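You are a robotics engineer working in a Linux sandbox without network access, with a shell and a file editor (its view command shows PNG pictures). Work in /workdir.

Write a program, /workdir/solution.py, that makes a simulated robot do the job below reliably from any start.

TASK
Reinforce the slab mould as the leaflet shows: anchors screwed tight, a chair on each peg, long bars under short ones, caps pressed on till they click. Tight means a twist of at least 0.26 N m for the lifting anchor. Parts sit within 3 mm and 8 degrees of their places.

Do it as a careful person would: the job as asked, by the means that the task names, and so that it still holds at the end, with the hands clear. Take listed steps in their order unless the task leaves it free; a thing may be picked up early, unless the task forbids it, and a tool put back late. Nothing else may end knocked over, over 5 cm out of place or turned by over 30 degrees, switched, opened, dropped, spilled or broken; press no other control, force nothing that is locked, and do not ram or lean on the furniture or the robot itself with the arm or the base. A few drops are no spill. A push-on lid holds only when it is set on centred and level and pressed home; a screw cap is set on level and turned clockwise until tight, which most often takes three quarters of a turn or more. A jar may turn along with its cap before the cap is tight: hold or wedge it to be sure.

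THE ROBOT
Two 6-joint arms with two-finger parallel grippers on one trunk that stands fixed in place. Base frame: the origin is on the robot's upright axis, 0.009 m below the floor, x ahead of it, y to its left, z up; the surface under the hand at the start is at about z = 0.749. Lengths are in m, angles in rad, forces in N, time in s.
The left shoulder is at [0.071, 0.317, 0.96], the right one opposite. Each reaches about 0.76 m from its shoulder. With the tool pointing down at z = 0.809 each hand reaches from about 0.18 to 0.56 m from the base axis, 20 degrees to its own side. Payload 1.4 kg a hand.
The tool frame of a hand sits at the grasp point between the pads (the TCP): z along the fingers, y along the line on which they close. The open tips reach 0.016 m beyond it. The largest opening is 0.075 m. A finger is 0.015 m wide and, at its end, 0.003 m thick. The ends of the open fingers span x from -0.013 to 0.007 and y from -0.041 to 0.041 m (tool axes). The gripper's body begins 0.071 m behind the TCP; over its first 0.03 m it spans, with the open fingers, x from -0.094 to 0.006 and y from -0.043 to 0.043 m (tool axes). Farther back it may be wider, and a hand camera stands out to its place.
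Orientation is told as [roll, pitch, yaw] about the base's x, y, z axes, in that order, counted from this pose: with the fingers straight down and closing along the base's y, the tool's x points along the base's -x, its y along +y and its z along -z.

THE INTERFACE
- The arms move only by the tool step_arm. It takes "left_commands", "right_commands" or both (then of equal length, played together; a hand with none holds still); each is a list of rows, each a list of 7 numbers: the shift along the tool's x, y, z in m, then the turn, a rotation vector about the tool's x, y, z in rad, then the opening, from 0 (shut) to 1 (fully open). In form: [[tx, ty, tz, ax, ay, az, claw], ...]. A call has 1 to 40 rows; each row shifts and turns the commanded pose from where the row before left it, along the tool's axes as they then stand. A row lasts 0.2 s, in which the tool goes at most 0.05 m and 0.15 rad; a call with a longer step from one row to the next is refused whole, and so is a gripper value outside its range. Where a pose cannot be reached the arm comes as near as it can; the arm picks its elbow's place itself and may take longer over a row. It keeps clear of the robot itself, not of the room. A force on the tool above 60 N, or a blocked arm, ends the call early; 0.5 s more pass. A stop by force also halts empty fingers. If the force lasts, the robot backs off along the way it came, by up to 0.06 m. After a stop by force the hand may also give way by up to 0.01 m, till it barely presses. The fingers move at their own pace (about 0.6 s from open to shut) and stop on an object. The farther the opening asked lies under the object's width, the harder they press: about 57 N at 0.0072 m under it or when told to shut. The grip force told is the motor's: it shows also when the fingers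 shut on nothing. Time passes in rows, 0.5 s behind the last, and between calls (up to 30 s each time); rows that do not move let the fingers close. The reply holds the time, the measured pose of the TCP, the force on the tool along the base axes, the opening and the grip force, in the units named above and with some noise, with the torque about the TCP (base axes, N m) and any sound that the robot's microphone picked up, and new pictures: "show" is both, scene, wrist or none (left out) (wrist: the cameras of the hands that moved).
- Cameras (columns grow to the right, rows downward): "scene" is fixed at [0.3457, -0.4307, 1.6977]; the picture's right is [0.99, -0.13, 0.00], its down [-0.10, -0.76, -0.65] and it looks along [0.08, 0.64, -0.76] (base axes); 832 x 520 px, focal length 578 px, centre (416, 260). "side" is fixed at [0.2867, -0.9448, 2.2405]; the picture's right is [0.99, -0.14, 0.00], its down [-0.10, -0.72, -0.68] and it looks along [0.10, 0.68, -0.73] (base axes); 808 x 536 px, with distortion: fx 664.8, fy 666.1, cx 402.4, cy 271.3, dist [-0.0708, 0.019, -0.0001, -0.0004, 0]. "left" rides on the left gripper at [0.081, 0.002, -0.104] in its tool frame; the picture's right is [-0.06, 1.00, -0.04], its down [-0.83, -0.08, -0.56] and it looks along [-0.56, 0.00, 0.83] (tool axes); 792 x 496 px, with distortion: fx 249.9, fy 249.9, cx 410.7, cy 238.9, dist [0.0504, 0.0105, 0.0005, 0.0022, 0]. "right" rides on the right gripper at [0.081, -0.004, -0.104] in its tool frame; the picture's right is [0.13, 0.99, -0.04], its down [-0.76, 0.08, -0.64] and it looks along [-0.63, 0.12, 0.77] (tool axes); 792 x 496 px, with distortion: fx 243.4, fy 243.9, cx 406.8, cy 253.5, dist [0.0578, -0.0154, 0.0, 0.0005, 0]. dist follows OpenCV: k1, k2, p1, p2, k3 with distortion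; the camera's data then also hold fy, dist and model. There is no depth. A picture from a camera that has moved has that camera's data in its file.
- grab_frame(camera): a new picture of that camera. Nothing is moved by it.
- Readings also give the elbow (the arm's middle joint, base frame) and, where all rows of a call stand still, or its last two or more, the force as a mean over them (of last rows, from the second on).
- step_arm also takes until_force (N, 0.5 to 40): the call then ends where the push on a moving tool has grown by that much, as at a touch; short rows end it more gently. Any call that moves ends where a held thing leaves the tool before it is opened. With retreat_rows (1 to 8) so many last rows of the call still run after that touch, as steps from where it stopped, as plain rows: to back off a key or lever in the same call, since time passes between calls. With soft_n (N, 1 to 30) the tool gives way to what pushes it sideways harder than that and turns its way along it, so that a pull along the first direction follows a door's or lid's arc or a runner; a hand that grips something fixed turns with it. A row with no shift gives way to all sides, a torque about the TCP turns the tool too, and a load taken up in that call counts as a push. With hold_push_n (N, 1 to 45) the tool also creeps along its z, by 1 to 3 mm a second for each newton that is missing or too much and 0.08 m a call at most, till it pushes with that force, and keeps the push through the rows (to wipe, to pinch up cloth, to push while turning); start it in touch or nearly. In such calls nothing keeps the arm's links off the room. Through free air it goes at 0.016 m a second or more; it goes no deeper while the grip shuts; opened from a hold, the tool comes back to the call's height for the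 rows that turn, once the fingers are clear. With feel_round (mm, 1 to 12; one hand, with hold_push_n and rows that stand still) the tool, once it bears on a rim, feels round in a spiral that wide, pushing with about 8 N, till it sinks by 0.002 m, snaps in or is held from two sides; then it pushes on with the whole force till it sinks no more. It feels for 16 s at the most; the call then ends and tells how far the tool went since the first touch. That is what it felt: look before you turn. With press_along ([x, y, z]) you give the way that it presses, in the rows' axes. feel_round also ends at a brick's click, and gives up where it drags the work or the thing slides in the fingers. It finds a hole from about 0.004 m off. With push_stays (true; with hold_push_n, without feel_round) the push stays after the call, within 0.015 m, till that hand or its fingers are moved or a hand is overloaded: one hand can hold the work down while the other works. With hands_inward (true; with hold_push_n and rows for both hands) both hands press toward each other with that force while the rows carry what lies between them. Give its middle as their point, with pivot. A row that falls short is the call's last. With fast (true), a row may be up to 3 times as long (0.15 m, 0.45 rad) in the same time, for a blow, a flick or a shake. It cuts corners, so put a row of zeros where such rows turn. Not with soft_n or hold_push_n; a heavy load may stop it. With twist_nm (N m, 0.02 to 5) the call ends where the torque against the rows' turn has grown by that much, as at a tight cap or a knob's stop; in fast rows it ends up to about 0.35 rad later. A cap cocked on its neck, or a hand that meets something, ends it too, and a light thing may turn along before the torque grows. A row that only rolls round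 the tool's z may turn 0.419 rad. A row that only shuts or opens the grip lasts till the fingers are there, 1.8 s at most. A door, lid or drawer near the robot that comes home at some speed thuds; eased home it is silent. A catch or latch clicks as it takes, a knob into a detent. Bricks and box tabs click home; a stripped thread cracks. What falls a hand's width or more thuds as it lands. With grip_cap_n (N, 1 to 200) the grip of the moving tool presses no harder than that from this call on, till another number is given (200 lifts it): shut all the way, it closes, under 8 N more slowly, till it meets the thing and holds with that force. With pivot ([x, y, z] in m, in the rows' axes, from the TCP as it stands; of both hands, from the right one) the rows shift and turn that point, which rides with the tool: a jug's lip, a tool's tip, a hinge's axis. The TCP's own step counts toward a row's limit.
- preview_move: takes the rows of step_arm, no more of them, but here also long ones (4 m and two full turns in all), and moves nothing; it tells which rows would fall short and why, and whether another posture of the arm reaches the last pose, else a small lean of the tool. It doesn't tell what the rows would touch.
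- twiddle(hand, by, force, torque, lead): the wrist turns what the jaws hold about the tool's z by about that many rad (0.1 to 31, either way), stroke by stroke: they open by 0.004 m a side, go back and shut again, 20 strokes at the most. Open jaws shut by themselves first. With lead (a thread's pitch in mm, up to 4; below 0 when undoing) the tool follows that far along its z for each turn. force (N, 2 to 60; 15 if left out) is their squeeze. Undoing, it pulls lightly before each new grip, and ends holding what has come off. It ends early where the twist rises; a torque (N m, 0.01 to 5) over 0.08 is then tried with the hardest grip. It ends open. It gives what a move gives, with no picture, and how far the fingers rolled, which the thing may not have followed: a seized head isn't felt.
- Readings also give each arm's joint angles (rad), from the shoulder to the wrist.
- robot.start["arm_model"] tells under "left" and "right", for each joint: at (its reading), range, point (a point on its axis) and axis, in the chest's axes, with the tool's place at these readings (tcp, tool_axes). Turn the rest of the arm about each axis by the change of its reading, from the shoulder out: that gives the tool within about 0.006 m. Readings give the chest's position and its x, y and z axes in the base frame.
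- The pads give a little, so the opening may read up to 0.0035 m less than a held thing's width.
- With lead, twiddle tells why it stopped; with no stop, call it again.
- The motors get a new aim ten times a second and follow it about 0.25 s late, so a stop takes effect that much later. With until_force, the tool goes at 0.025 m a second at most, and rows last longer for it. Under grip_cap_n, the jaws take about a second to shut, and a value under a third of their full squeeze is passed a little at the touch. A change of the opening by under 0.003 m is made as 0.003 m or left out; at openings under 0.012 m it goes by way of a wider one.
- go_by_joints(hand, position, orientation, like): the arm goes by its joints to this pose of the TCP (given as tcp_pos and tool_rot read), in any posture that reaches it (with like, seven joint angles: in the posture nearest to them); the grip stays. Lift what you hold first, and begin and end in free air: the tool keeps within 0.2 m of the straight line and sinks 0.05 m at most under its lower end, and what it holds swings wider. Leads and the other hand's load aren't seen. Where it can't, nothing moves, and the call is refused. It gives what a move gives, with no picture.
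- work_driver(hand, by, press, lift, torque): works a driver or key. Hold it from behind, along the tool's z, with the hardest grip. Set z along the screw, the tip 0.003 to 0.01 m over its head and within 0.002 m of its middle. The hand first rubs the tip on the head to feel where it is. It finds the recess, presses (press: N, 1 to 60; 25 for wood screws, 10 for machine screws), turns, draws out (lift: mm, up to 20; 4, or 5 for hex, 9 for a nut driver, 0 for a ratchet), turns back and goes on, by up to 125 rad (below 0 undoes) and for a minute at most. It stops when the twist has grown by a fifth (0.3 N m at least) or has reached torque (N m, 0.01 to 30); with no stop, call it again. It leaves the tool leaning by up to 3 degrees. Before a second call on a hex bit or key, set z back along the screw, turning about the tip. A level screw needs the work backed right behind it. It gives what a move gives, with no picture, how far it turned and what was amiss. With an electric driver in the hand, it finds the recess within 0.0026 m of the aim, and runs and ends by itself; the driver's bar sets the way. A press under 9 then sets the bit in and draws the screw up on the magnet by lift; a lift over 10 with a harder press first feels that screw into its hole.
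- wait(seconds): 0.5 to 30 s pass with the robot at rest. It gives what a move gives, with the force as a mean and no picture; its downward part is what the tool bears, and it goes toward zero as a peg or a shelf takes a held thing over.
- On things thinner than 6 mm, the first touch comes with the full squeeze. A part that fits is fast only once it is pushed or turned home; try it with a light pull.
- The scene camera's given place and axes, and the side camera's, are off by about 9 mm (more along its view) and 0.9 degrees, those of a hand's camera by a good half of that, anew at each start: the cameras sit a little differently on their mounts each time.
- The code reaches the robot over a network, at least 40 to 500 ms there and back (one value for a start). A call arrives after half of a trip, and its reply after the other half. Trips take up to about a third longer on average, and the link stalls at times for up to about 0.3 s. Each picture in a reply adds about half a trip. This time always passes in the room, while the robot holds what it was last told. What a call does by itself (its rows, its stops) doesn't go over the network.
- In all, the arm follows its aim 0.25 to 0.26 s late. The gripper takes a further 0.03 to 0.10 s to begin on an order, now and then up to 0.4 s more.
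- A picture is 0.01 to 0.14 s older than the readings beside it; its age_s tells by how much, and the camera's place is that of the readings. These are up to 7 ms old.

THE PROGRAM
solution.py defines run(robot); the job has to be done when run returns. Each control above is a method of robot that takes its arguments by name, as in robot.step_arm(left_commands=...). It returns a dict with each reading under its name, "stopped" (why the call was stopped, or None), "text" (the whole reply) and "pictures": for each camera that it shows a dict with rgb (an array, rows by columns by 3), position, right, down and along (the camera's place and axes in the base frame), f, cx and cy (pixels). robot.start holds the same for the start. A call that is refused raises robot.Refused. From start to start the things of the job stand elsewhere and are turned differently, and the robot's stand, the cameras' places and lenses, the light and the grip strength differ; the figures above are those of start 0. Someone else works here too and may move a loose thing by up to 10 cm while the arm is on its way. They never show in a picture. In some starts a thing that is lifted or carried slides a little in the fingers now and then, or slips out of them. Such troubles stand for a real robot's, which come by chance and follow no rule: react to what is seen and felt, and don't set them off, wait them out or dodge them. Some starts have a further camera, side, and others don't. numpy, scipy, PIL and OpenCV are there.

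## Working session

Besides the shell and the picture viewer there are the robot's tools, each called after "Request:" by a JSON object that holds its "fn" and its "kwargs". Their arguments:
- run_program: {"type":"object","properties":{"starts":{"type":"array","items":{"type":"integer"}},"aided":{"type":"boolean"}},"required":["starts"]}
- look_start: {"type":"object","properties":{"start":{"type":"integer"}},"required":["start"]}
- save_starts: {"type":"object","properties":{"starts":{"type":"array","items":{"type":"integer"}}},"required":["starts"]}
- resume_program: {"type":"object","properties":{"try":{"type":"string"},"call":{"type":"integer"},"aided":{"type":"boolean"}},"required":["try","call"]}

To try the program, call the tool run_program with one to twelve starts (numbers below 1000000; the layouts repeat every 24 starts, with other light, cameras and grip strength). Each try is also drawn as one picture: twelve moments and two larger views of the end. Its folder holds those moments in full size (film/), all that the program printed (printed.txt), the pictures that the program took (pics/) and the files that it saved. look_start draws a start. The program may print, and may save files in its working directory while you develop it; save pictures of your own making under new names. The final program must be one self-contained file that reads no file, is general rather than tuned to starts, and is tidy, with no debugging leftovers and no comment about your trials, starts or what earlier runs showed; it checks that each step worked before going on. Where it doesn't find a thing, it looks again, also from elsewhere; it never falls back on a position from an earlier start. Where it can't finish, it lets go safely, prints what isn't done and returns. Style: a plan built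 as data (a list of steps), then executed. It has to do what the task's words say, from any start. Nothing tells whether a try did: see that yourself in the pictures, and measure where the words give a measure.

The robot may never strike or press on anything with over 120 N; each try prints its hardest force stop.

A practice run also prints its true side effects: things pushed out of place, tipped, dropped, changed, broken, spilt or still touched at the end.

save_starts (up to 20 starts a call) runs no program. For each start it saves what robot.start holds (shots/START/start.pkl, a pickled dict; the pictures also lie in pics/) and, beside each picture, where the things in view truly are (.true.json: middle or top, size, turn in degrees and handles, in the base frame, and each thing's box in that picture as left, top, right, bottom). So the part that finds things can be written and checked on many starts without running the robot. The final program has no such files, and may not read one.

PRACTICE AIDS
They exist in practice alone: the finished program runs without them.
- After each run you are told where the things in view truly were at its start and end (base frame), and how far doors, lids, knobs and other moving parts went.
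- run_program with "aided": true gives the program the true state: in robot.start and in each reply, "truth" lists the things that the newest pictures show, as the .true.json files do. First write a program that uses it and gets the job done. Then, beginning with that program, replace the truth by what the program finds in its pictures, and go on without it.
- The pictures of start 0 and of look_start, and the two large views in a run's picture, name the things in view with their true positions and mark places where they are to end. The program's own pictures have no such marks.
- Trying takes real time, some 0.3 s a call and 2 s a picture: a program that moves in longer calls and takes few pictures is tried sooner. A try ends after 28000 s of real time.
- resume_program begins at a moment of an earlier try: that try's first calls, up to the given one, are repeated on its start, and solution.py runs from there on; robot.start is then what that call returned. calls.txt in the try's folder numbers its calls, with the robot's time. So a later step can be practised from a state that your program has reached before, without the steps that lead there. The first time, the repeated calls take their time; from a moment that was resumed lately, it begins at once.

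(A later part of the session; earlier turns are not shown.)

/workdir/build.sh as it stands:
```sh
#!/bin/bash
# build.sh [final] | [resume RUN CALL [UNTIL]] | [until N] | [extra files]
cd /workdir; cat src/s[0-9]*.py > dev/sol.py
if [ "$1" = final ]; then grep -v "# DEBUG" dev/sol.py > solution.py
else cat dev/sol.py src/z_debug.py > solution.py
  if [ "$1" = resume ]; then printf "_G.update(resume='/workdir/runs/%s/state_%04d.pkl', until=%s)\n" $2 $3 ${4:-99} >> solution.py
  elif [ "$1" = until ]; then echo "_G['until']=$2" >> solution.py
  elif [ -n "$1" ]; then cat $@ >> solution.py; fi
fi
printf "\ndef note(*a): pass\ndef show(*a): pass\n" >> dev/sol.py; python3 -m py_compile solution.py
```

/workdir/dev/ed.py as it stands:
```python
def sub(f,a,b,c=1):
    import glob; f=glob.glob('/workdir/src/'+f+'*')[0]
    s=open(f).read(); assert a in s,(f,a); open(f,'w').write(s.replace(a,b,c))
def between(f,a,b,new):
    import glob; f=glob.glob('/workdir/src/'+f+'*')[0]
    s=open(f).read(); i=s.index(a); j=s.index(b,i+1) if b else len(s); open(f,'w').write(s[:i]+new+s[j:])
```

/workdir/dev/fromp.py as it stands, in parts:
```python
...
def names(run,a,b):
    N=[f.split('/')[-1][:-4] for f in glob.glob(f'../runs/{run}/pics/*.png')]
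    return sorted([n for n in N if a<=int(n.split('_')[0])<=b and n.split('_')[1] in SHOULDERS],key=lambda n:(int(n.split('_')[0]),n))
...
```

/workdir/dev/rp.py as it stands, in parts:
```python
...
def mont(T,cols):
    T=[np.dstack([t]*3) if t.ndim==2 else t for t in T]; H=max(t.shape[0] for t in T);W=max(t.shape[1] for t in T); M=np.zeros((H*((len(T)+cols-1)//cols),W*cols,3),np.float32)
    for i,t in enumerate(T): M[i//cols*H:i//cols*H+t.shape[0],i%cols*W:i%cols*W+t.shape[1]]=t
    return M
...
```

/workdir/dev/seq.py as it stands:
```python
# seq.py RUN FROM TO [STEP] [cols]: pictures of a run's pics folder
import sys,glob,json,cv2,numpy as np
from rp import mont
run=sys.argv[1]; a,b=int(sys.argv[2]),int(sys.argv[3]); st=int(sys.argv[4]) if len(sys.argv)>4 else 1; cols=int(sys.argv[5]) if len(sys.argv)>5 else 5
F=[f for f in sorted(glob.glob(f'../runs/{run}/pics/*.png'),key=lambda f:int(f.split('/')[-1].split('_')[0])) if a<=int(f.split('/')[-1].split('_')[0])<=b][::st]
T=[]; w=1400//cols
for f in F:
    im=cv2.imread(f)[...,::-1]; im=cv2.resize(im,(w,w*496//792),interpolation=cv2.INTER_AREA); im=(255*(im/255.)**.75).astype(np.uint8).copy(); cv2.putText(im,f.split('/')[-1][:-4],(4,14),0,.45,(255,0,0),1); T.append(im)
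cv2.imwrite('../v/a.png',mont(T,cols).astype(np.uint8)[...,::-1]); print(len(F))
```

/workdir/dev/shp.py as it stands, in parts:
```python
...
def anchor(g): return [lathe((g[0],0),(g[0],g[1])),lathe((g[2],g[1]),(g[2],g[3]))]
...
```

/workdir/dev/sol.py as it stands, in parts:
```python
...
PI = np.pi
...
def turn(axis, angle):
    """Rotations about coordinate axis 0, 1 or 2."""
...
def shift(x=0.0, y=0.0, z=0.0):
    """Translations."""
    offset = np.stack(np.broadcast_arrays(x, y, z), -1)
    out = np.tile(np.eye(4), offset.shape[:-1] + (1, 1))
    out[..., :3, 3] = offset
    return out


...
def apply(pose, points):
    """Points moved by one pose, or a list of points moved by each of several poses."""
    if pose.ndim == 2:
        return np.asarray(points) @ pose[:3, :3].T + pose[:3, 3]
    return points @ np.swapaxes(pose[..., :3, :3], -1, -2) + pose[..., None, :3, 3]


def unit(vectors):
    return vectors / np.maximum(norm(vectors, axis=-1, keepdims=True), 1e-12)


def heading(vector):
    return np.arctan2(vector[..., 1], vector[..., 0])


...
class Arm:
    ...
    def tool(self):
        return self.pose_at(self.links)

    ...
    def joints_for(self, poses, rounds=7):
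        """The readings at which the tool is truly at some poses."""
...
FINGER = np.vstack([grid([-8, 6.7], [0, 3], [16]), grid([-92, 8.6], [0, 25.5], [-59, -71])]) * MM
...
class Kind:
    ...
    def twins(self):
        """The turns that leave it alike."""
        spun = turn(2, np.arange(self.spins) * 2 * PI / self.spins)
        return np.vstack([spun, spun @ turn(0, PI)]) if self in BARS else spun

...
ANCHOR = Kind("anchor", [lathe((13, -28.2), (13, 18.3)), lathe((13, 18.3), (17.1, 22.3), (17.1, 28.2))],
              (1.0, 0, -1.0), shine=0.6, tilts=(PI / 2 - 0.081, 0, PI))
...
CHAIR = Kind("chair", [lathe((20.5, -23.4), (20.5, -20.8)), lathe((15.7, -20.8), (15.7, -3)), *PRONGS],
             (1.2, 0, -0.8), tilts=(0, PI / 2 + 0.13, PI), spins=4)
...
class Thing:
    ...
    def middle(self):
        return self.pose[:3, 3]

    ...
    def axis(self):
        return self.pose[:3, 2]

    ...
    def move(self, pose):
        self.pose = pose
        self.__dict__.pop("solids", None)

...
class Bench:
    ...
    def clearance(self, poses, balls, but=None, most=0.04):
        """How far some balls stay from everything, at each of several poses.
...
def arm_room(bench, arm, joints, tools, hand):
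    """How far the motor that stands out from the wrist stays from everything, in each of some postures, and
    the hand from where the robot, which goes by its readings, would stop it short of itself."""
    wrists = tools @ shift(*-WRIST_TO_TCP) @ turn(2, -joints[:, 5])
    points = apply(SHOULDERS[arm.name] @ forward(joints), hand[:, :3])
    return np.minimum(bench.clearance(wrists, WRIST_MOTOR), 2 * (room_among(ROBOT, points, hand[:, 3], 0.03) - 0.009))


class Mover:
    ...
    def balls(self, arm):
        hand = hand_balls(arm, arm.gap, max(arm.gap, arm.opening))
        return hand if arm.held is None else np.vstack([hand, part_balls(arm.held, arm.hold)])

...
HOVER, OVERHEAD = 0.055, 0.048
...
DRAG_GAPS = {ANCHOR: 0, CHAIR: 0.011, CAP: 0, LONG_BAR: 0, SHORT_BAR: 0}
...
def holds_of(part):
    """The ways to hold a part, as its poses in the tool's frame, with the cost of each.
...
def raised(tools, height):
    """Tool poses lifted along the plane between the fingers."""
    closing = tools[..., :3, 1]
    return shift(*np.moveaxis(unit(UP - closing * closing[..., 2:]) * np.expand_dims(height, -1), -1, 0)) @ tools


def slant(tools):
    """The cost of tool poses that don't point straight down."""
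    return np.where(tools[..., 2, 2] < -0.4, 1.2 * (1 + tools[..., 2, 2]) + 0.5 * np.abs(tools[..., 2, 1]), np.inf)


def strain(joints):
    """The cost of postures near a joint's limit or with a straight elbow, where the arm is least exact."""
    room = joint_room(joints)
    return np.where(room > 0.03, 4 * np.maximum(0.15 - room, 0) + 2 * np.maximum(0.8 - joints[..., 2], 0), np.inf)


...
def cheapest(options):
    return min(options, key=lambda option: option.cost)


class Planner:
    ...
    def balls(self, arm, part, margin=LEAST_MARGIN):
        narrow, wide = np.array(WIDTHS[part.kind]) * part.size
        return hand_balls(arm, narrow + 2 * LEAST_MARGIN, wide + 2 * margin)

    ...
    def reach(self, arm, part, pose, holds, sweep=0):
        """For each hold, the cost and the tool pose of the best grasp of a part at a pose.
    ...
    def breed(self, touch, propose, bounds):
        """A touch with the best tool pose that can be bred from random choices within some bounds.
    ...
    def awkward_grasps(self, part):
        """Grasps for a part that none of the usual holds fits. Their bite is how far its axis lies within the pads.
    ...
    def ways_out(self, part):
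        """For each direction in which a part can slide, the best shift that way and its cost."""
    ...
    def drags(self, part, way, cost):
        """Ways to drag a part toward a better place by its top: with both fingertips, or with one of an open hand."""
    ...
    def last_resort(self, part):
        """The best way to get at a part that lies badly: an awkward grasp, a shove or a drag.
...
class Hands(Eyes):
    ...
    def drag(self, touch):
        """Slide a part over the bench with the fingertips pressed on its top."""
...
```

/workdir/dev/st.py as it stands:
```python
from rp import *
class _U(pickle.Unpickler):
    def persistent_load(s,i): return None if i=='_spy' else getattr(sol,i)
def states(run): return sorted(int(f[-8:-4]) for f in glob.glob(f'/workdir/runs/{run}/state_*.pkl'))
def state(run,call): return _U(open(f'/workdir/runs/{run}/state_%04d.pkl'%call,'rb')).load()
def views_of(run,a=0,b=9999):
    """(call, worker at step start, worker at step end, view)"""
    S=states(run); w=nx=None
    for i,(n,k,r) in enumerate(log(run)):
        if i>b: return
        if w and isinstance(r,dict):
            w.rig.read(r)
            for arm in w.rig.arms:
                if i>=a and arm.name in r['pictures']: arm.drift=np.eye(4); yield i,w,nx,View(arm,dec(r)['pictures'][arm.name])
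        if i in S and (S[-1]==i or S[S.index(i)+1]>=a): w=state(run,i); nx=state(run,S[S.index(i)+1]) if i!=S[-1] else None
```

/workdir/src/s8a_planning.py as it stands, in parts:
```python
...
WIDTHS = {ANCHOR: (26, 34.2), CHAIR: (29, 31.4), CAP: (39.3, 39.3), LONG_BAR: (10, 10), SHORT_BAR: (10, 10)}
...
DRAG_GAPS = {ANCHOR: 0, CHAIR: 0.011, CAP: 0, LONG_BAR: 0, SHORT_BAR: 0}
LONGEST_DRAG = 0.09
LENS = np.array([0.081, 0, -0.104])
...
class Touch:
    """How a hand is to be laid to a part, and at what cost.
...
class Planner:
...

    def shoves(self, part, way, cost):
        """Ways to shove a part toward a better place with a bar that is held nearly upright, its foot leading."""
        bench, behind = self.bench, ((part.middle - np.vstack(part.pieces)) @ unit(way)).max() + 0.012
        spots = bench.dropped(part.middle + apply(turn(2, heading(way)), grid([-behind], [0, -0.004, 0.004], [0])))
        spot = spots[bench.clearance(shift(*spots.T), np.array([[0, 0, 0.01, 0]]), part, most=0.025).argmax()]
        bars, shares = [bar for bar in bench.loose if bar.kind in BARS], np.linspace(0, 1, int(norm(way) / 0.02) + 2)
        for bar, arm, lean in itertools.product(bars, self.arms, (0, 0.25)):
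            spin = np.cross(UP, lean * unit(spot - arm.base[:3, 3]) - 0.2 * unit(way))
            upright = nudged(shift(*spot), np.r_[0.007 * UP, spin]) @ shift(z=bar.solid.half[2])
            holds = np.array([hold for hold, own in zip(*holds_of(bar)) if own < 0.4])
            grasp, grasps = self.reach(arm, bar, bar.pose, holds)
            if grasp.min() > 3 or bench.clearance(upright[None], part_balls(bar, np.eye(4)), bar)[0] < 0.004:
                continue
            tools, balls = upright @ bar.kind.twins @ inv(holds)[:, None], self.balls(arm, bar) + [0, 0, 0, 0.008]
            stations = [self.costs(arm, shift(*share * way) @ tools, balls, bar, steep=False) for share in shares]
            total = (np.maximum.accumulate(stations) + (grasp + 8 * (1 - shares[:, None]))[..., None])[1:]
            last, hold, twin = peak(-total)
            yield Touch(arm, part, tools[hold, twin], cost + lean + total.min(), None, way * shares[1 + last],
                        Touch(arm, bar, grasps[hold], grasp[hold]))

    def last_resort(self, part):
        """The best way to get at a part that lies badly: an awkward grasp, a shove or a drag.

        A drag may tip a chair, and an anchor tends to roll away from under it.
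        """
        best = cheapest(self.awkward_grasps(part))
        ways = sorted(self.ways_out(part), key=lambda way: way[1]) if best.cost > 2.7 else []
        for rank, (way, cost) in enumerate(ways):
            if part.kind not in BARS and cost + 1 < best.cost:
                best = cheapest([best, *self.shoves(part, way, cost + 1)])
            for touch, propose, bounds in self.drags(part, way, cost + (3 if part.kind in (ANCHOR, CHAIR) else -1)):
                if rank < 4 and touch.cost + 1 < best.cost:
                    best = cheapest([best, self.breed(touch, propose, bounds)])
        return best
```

View /workdir/runs/059_start435/film.png

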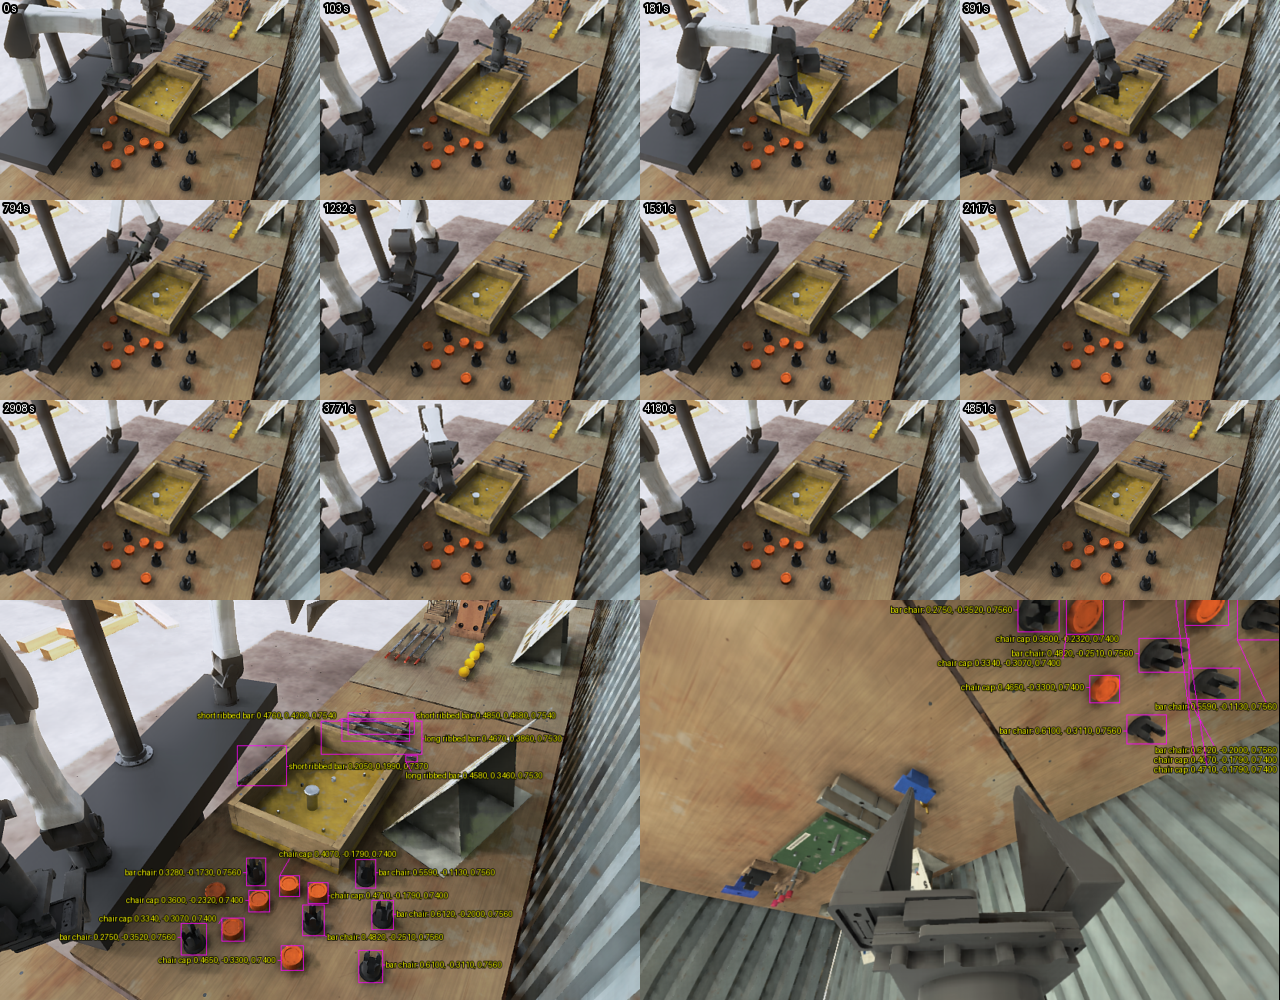

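```bash
cd /workdir/dev && ls ../runs/059_start435/pics | grep -c png; python seq.py 059_start435 150 420 2 6
```

```text
393
33
```

View /workdir/v/a.png

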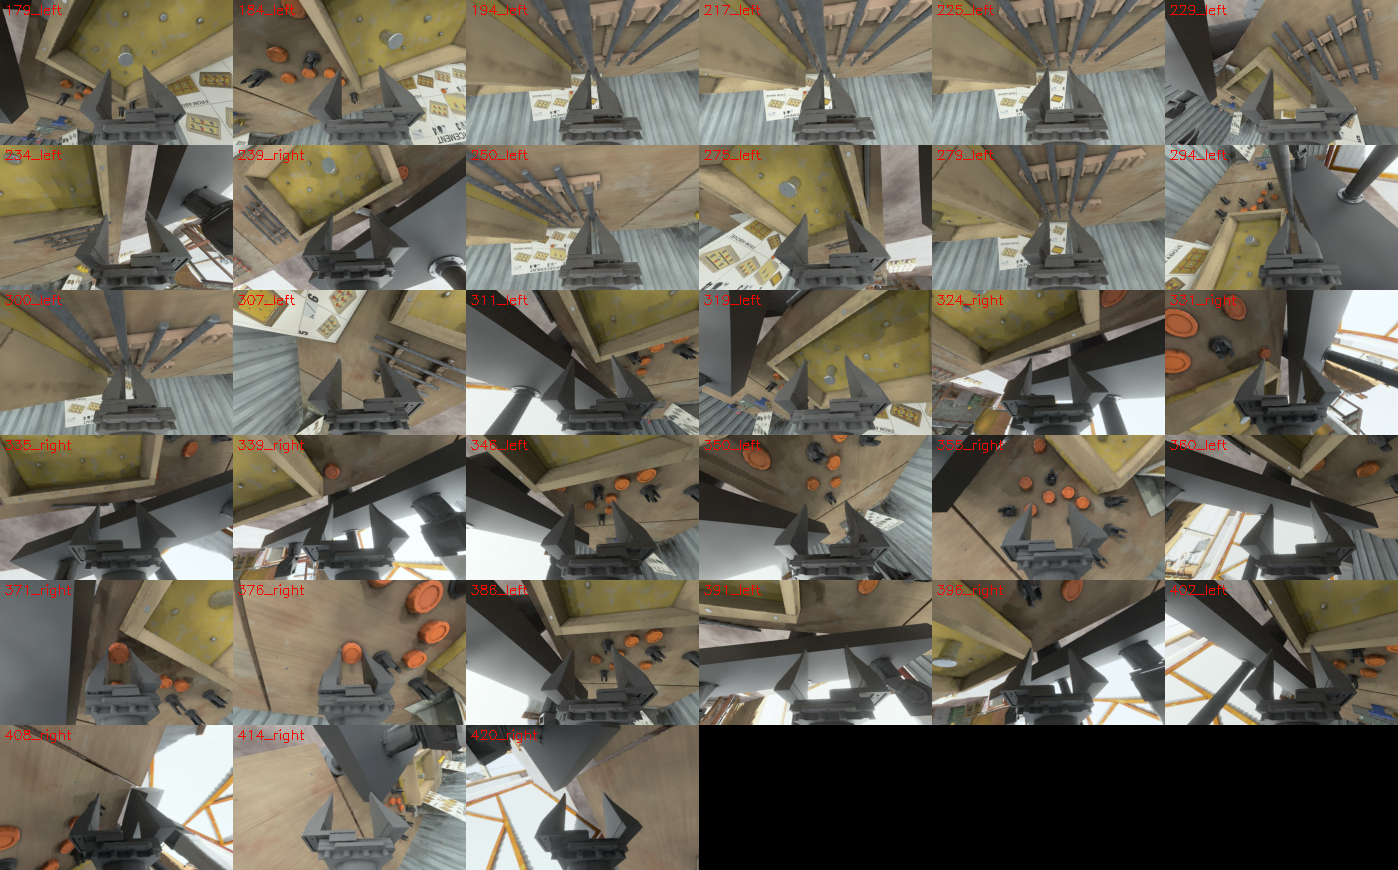

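```bash
cd /workdir && ls runs/059_start435/pics | grep png | sort -n | sed 's/.png//; s/_left/l/; s/_right/r/' | head -110 | tr '\n' ' '; cat > dev/pp.py <<'E'
# pp.py RUN cols names...: chosen pictures of a run
import sys,cv2,numpy as np,glob
from rp import mont
run,cols=sys.argv[1],int(sys.argv[2]); w=1500//cols; T=[]
for n in sys.argv[3:]:
    f=sorted(glob.glob(f'../runs/{run}/pics/{n}*.png'))[0]; im=cv2.resize(cv2.imread(f),(w,w*496//792),interpolation=cv2.INTER_AREA); im=(255*(im/255.)**.65).astype(np.uint8).copy(); cv2.putText(im,f.split('/')[-1][:-4],(4,14),0,.5,(0,0,255),1); T.append(im)
cv2.imwrite('../v/a.png',mont(T,cols).astype(np.uint8))
E
cd dev; python pp.py 059_start435 3 000_l 000_r 239_ 234_ 294_ 319_
```

```text
000l 000r 000_scene 000_side 003l 003r 004l 004r 006l 006r 007l 007r 009l 009r 011l 011r 012l 012r 014l 014r 015l 015r 017l 017r 018l 018r 024l 027l 030l 033l 038r 041r 044r 046r 051l 055r 058r 060r 065l 068l 072r 075r 078r 086r 089r 092r 101l 109l 111l 115l 179l 181l 184l 186l 194l 214l 217l 220l 225l 227l 229l 231l 234l 236l 239r 243l 250l 273l 275l 277l 279l 288l 294l 296l 300l 305l 307l 309l 311l 315r 319l 322r 324r 327l 331r 333r 335r 337r 339r 341r 346l 348l 350l 352l 355r 358l 360l 364r 371r 373r 376r 383r 386l 388l 391l 393l 396r 400l 402l 406r 
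```

View /workdir/v/a.png

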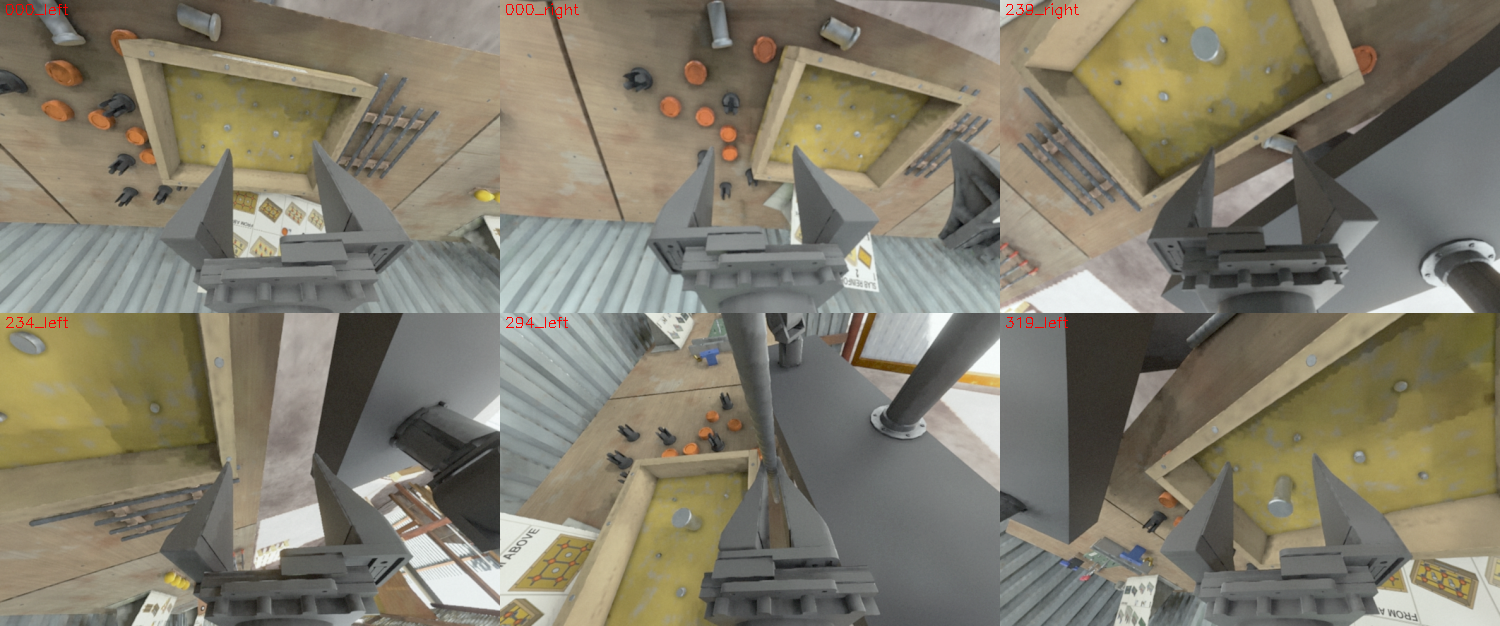

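```bash
cd /workdir/dev; python pp.py 059_start435 4 214_ 227_ 231_ 236_ 273_ 275_ 277_ 288_ 296_ 309_ 311_ 315_ 322_ 324_ 327_ 333_
```

```text
(no output)
```

View /workdir/v/a.png

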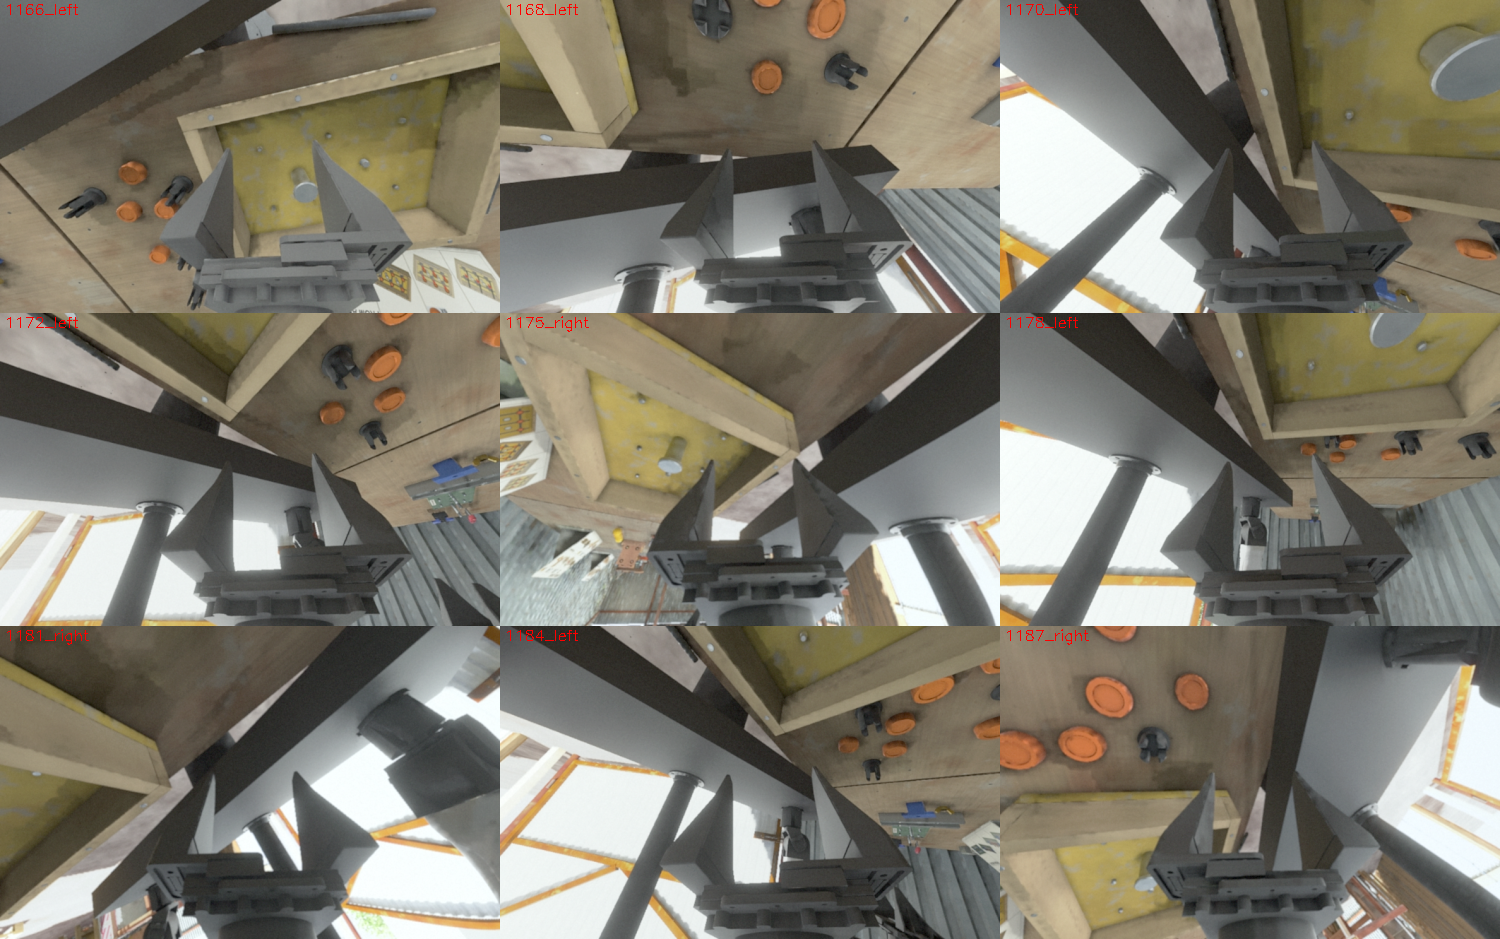

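```bash
cd /workdir/dev; L=$(ls ../runs/059_start435/pics | grep png | sort -n | tail -9 | sed 's/_.*/_/' | tr '\n' ' '); echo $L; python pp.py 059_start435 3 $L
```

```text
1166_ 1168_ 1170_ 1172_ 1175_ 1178_ 1181_ 1184_ 1187_
```

View /workdir/v/a.png

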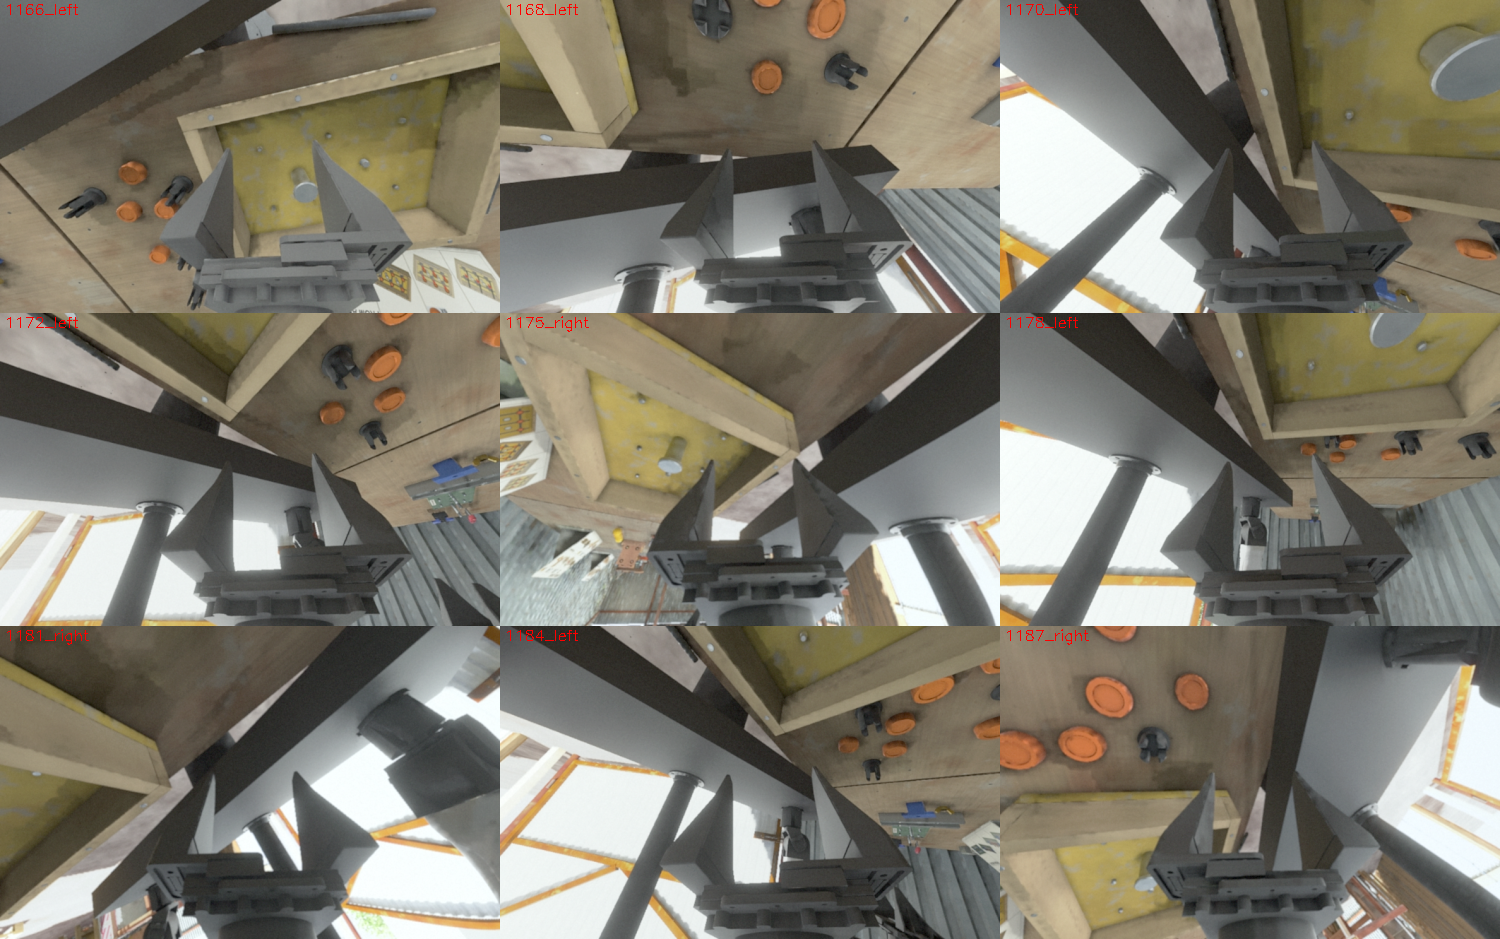

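```bash
cd /workdir; for s in 419 421 426 427 428 429 430; do echo "$s: $(grep -E "SITS short| STEP 1[0-3] " runs/058_start$s/notes.txt | sed -e 's/.*STEP.*/|/' -e 's/.*SITS short bar \[//' | awk '{printf "%s ", $1}') chairs x: $(grep "SITS chair" runs/058_start$s/notes.txt | sed 's/.*\[//' | awk '{s+=$1;n++} END{printf "%.2f", s/n}')"; done; ./build.sh until 1
```

```text
419: | -0.4 | -1.2 | -0.8 |  chairs x: -0.43
421: | 0.2 | -0.1 | 0.8 |  chairs x: -0.27
426: | 0.2 | 0.3 | 0.9 | 0.4  chairs x: -0.57
427: | 1.0 | -0.2 | 0.8 |  chairs x: -0.15
428: | 0.3 | 1.4 | -0.4 |  chairs x: -0.67
429: | 0.8 | 0.1 | 1.2 |  chairs x: -0.21
430: | -0.4 | 0.1 | 0.7 |  chairs x: -0.72
```

Request:
{"fn": "run_program", "kwargs": {"starts": [435]}}

```text
start 435: the program ran to its end; ended at 489 s after 146 calls; force stops 0; side effects: none; picture: runs/060_start435/film.png
truly, at the start (base frame, m): bar chair middle [0.559, -0.113, 0.756], turned 174.0 degrees; bar chair middle [0.328, -0.169, 0.756], turned 172.0 degrees; bar chair middle [0.61, -0.311, 0.756], turned 93.0 degrees; bar chair middle [0.275, -0.352, 0.756], turned -20.0 degrees; bar chair middle [0.612, -0.2, 0.756], turned 104.0 degrees; bar chair middle [0.482, -0.251, 0.756], turned 153.0 degrees; short ribbed bar middle [0.494, 0.509, 0.754], turned -103.0 degrees; short ribbed bar middle [0.485, 0.468, 0.754], turned -103.0 degrees; short ribbed bar middle [0.476, 0.426, 0.754], turned -103.0 degrees; long ribbed bar middle [0.467, 0.387, 0.753], turned -103.0 degrees; long ribbed bar middle [0.458, 0.346, 0.753], turned -103.0 degrees; chair cap middle [0.36, -0.232, 0.74], turned 82.0 degrees; chair cap middle [0.407, -0.179, 0.74], turned -43.0 degrees; chair cap middle [0.334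, -0.307, 0.74], turned 93.0 degrees; chair cap middle [0.226, -0.097, 0.74], turned 119.0 degrees; chair cap middle [0.471, -0.179, 0.74], turned -116.0 degrees
truly, at the end (base frame, m): bar chair middle [0.559, -0.113, 0.756], turned 174.0 degrees; bar chair middle [0.328, -0.169, 0.756], turned 172.0 degrees; bar chair middle [0.61, -0.311, 0.756], turned 93.0 degrees; bar chair middle [0.275, -0.352, 0.756], turned -20.0 degrees; bar chair middle [0.612, -0.2, 0.756], turned 104.0 degrees; bar chair middle [0.482, -0.251, 0.756], turned 153.0 degrees; short ribbed bar middle [0.494, 0.509, 0.754], turned -103.0 degrees; short ribbed bar middle [0.485, 0.468, 0.754], turned -103.0 degrees; short ribbed bar middle [0.476, 0.426, 0.754], turned -103.0 degrees; long ribbed bar middle [0.467, 0.387, 0.753], turned -103.0 degrees; long ribbed bar middle [0.458, 0.346, 0.753], turned -103.0 degrees; chair cap middle [0.36, -0.232, 0.74], turned 82.0 degrees; chair cap middle [0.407, -0.179, 0.74], turned -43.0 degrees; chair cap middle [0.334, -0.307, 0.74], turned 93.0 degrees; chair cap middle [0.226, -0.097, 0.74], turned 119.0 degrees; chair cap middle [0.471, -0.179, 0.74], turned -116.0 degrees
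Stopped: debug end. Not done: anchor at 0, 55 mm; chair at 60, 0 mm; chair at 60, -110 mm; chair at 60, 110 mm; chair at -60, 0 mm; chair at -60, -110 mm; chair at -60, 110 mm; long bar at 60, 0 mm; long bar at -60, 0 mm; short bar at 0, -110 mm; short bar at 0, 0 mm; short bar at 0, 110 mm; cap at 60, 0 mm; cap at 60, -110 mm; cap at 60, 110 mm; cap at -60, 0 mm; cap at -60, -110 mm; cap at -60, 110 mm.
```

```bash
cd /workdir; ./build.sh final; grep -n "TRUNK\|JOINT_LOW\b.*=\|JOINT_HIGH\b.*=\|^HAND_BODY\|^FINGER\|^SHOULDERS" src/s[1-6]*.py | cut -c1-190; cd dev; cat > t101.py <<'E'
from st import *
r='060_start435'; S=states(r); w=state(r,S[-1]); b=w.bench; P=w.planner
a=[p for p in b.loose if p.kind is ANCHOR][0]; G=inv(b.ground)
print('anchor',a.middle,a.axis,'in mould frame',apply(G,a.middle),G[:3,:3]@a.axis,'size',b.size,'mould',b.mould.middle,heading(b.ground[:3,0]),'h',b.height)
holds,own=holds_of(a)
for arm in w.rig.arms:
    tools=(a.pose@a.kind.twins@inv(holds)[:,None]).reshape(-1,4,4); balls=P.balls(arm,a)
    ok=slant(tools)<np.inf; tools=tools[ok]; out=[len(tools)]
    for h in (0,HOVER):
        p=raised(tools,h); j=arm.joints_for(p,rounds=2); k=strain(j)<np.inf; tools,p,j=tools[k],p[k],j[k]; out+=['reach',len(tools)]
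        if not len(tools): break
        c=b.clearance(p,balls,a,most=0.02); s=arm_room(b,arm,j,p,balls); out+=['bench',(c>.0015).sum(),'self',(s>.0015).sum(),'best',np.minimum(c,s).max().round(4)]
    print(arm.name,out)
t=time.process_time()
print([round(x.cost,1) for x in P.awkward_grasps(a)],time.process_time()-t)
for way,c in sorted(P.ways_out(a),key=lambda x:x[1]): print(way,round(c,1))
x=P.last_resort(a); print(x.cost,x.drag,x.stick is not None,time.process_time()-t)
E
OMP_NUM_THREADS=1 python t101.py
```

```text
src/s2_arms.py:3:SHOULDERS = {"left": shift(0.06, 0.3, 0.96), "right": shift(0.06, -0.3, 0.96)}
src/s2_arms.py:8:JOINT_LOW = np.array([-2.0, -1.536, 0.29, -1.536, -1.536, -2.059])
src/s2_arms.py:9:JOINT_HIGH = np.array([2.0, 2.059, 3.054, 1.536, 1.536, 2.059])
src/s3_view.py:3:TRUNK = grid([-0.2, 0.16], [-0.43, 0.43], [0.8, 0.86])
src/s3_view.py:4:HAND_BODY = grid([-94, 6], [-43, 43], [-101, -71]) * MM
src/s3_view.py:5:FINGER = np.vstack([grid([-8, 6.7], [0, 3], [16]), grid([-92, 8.6], [0, 25.5], [-59, -71])]) * MM
src/s3_view.py:6:FINGER_AS_SEEN = [np.vstack([grid([-6, 6.7], [0, 2.6], [16]), grid([-26, 7.4], [0, 6.5], [-10])]) * MM,
src/s3_view.py:95:        return 1 - (grow(self.hand, 3) | grow(self.cover([TRUNK]), 6))
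src/s6_finding.py:86:        self.tall = self.walls + [self.leaflet, box(TRUNK)]
anchor [0.2018 0.039  0.7458] [0.3482 0.9339 0.0809] in mould frame [-0.1823 -0.1082  0.0159] [0.1343 0.9876 0.0809] size 0.001044416691951198 mould [0.4034 0.1044 0.7519] -0.22176176690695582 h 0.7299265968854329
left [631, 'reach', 389, 'bench', np.int64(0), 'self', np.int64(51), 'best', np.float64(-0.0104), 'reach', 345, 'bench', np.int64(0), 'self', np.int64(124), 'best', np.float64(-0.0077)]
right [631, 'reach', 212, 'bench', np.int64(0), 'self', np.int64(57), 'best', np.float64(-0.0096), 'reach', 200, 'bench', np.int64(0), 'self', np.int64(79), 'best', np.float64(-0.0026)]
[inf, inf, inf, inf] 4.749203037
[ 0.066   0.2927 -0.    ] 4.2
[-0.0132 -0.0585  0.    ] 7.3
[0.0086 0.0123 0.    ] 8.9
[ 0.0026 -0.0148  0.    ] 8.9
[0.0127 0.008  0.    ] 9.0
[ 0.008  -0.0127  0.    ] 9.0
[0.0148 0.0026 0.    ] 9.0
[ 0.0123 -0.0086  0.    ] 9.0
5.7114860725397785 [ 0.066   0.2927 -0.    ] True 19.595862461
```

```bash
cd /workdir; for f in runs/0[3-6]*/notes.txt; do r=$(echo $f | cut -d/ -f2); awk -v r=$r '/ STEP /{st=$4} / (SHOVE|PUSH) /{ if (st=="anchor") {o=o " | " $1 " " $2 " " $5 " " $6 " " $8 " " $9} } END{ if (o) print r, substr(o,1,260)}' $f; done; sed -n 5,9p src/s3_view.py; grep -n "def top" -A8 src/s5_things.py; grep -n "^ANCHOR" -A3 src/s5_things.py
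```

```text
036_start314  | 163 PUSH [0.637 -0.042 [0.4 1.4 | 206 PUSH [0.635 -0.056 [0.4 1.4 | 230 PUSH [0.634 -0.071 [0.11 1.5 | 261 PUSH [0.634 -0.083 [0.241 1.4
037_start335  | 150 PUSH [0.219 -0.179 [0.4 0.0
039_start338  | 179 SHOVE [0.637 -0.041 [-0.4 0.8
039_start357  | 216 PUSH [0.652 -0.084 [0.333 1.3 | 240 PUSH [0.65 -0.098 [0.2 1.2
042_start397  | 51 PUSH [0.628 0.14 [-0.2 1.1 | 233 PUSH [0.619 0.148 [-0.287 1.1 | 251 PUSH [0.606 0.166 [-0.237 1.1
044_start314  | 173 SHOVE [0.637 -0.042 [-0.4 0.8
044_start397  | 174 SHOVE [0.623 0.141 [-0.4 0.6
052_start407  | 157 SHOVE [0.217 -0.179 [-0.9 0.7
053_start410  | 175 SHOVE [0.636 -0.041 [-0.5 0.9
FINGER = np.vstack([grid([-8, 6.7], [0, 3], [16]), grid([-92, 8.6], [0, 25.5], [-59, -71])]) * MM
FINGER_AS_SEEN = [np.vstack([grid([-6, 6.7], [0, 2.6], [16]), grid([-26, 7.4], [0, 6.5], [-10])]) * MM,
                  np.vstack([grid([-26, 7.4], [0, 6.5], [-10]) * MM, FINGER[4:]])]


148:    def top(self):
149-        above = self.middle + np.outer(np.arange(0, 0.04, 0.0005), UP)
150-        return above[np.min([solid.distance(above) for solid in self.solids], 0) < 0.0002][-1]
151-
152-    def move(self, pose):
153-        self.pose = pose
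154-        self.__dict__.pop("solids", None)
155-
156-    def resting(self, spot, yaw, tilt):
98:ANCHOR = Kind("anchor", [lathe((13, -28.2), (13, 18.3)), lathe((13, 18.3), (17.1, 22.3), (17.1, 28.2))],
99-              (1.0, 0, -1.0), shine=0.6, tilts=(PI / 2 - 0.081, 0, PI))
100-PRONGS = apply(turn(2, np.arange(4) * PI / 2), prong((15.7, 5.9, -3), (15.7, 5.9, 18.8), (15, 7.9, 23.4)))
101-CHAIR = Kind("chair", [lathe((20.5, -23.4), (20.5, -20.8)), lathe((15.7, -20.8), (15.7, -3)), *PRONGS],
```

```bash
cd /workdir/dev; cat > t102.py <<'E'
from st import *
r='060_start435'; S=states(r); print(S); w=state(r,S[-1]); b=w.bench; P=w.planner
a=[p for p in b.loose if p.kind is ANCHOR][0]
way=np.array([.066,.2927,0]); p0=a.pose.copy(); holds,own=holds_of(a)
for d in (0,.06,.12,.18,.24):
    a.move(shift(*unit(way)*d)@p0)
    print('d',d,'odd',round(min(x.cost for x in P.awkward_grasps(a)),1),'usual',min((P.reach(arm,a,a.pose,holds)[0]+own).min() for arm in w.rig.arms),end=' ')
    for gap in (0,.012,.018):
        sol.DRAG_GAPS[ANCHOR]=gap
        x=cheapest([P.breed(*t) for t in list(P.drags(a,way,0))[:2]])
        print('| gap',gap,round(x.cost,1),x.arm.name,'close.axis %.2f'%(x.tool[:3,1]@a.axis),'lean %.2f'%x.tool[2,1],end=' ')
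    print()
E
OMP_NUM_THREADS=1 python t102.py
```

```text
[51, 145]
d 0 odd inf usual inf | gap 0 0.7 left close.axis 0.24 lean -0.46 | gap 0.012 1.6 left close.axis 0.23 lean -0.46 | gap 0.018 2.5 left close.axis 0.22 lean -0.44 
d 0.06 odd inf usual inf | gap 0 0.4 left close.axis 0.25 lean -0.37 | gap 0.012 0.4 left close.axis 0.23 lean -0.36 | gap 0.018 0.5 left close.axis 0.21 lean -0.35 
d 0.12 odd inf usual inf | gap 0 0.3 left close.axis 0.36 lean -0.25 | gap 0.012 0.3 left close.axis 0.31 lean -0.25 | gap 0.018 0.3 left close.axis 0.34 lean -0.25 
d 0.18 odd 1.9 usual inf | gap 0 0.2 left close.axis 0.46 lean -0.10 | gap 0.012 0.2 left close.axis 0.41 lean -0.10 | gap 0.018 0.2 left close.axis 0.41 lean -0.10 
d 0.24 odd 1.0 usual 2.7449053142039057 | gap 0 0.1 left close.axis 0.46 lean 0.00 | gap 0.012 0.1 left close.axis 0.44 lean -0.00 | gap 0.018 0.1 left close.axis 0.37 lean -0.00 
```

```bash
cd /workdir/dev; grep -c "def straddles" ../src/s8a_planning.py; cp -r ../src ../src_059; python - <<'E'
from ed import *
sub('s8a','''    def shoves(self, part, way, cost):''','''    def straddles(self, anchor, way, cost):
        """Ways to drag a lying anchor with the fingertips astride its shank, so that it can't roll from under them."""
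        radius = WIDTHS[ANCHOR][0] * anchor.size / 2

        def propose(spin, pitch, along):
            rise = np.sign(pitch) * (radius * np.cos(STRADDLE) + FINGER[2, 0] * np.abs(np.cos(pitch)))
            tools = anchor.pose @ turn(2, spin) @ shift(-rise, 0, along) @ turn(1, PI - pitch) @ shift(z=-FINGER[0, 2])
            return tools, np.where(np.abs(tools[:, 2, 1]) < 0.5, 3 * np.cos(pitch) ** 4 + 30 * np.abs(along), np.inf)

        for arm in self.arms:
            touch = Touch(arm, anchor, None, cost, 2 * radius * np.sin(STRADDLE), way * min(1, LONGEST_DRAG / norm(way)))
            yield touch, propose, np.array([4, 2.6, 0.012])

    def shoves(self, part, way, cost):''')
sub('s8a','LONGEST_DRAG = 0.09','LONGEST_DRAG, STRADDLE = 0.09, 0.72')
between('s8a','''        for rank, (way, cost) in enumerate(ways):''','''        return best
''','''        for rank, (way, cost) in enumerate(ways):
            if part.kind not in BARS and cost + 1 < best.cost:
                best = cheapest([best, *self.shoves(part, way, cost + 1)])
            drags = list(self.drags(part, way, cost + (3 if part.kind in (ANCHOR, CHAIR) else -1)))
            if part.kind is ANCHOR and abs(part.axis[2]) < 0.5:
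                drags[:0] = self.straddles(part, way, cost - 1.5)
            for touch, propose, bounds in drags:
                if rank < 4 and touch.cost + 1 < best.cost:
                    best = cheapest([best, self.breed(touch, propose, bounds)])
''')
E
cd ..; ./build.sh until 2; cd dev; cat > t103.py <<'E'
from st import *
from multiprocessing import Pool
def f(r):
    S=states(r); w=state(r,S[1]); b=w.bench; P=w.planner; P.failed=[]; P.origins=[]
    a=[p for p in b.loose if p.kind is ANCHOR][0]; x=P.last_resort(a)
    way,c=min(P.ways_out(a),key=lambda x:x[1]); s=cheapest([P.breed(*t) for t in P.straddles(a,way,0)])
    return '%s at %s axis %s -> cost %.1f drag %s stick %s open %s | way cost %.1f straddle %.1f tips %s z %s'%(r,a.middle[:2].round(2),a.axis[:2].round(1),x.cost,x.drag[:2].round(2),x.stick is not None,x.opening and round(x.opening,3),c,s.cost,(apply(inv(a.pose)@s.tool,[0,0,.016])*1e3).round(),s.tool[:3,2].round(2))
if __name__=='__main__':
    with Pool(4) as p: print('\n'.join(p.map(f,'060_start435 053_start410 052_start407 044_start397 058_start429'.split())))
E
OMP_NUM_THREADS=1 python t103.py; python -c "from sol import *; print(FINGER[:4])"
```

```text
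0
060_start435 at [0.2  0.04] axis [0.3 0.9] -> cost 5.7 drag [0.07 0.29] stick True open None | way cost 4.2 straddle inf tips [-12.  -3.  12.] z [-0.31 -0.13 -0.94]
053_start410 at [ 0.64 -0.04] axis [-0.7 -0.7] -> cost 9.4 drag [-0.01  0.09] stick True open None | way cost 8.3 straddle inf tips [-12.  -6. -12.] z [ 0.66  0.08 -0.75]
052_start407 at [ 0.22 -0.18] axis [-1.   0.1] -> cost 0.8 drag [-0.   -0.03] stick False open 0.018 | way cost 2.0 straddle 0.3 tips [-10.   3.  -0.] z [-0.04  0.27 -0.96]
044_start397 at [0.62 0.14] axis [-0.1  1. ] -> cost 3.7 drag [0.03 0.01] stick True open None | way cost 2.2 straddle inf tips [-12.   3.  12.] z [ 0.25 -0.28 -0.93]
058_start429 at [ 0.65 -0.08] axis [ 0.4 -0.9] -> cost 2.6 drag [0. 0.] stick False open 0.043 | way cost 2.7 straddle inf tips [-14.  -3.  -3.] z [ 0.48 -0.63 -0.6 ]
[[-0.008   0.      0.016 ]
 [-0.008   0.003   0.016 ]
 [ 0.0067  0.      0.016 ]
 [ 0.0067  0.003   0.016 ]]
```

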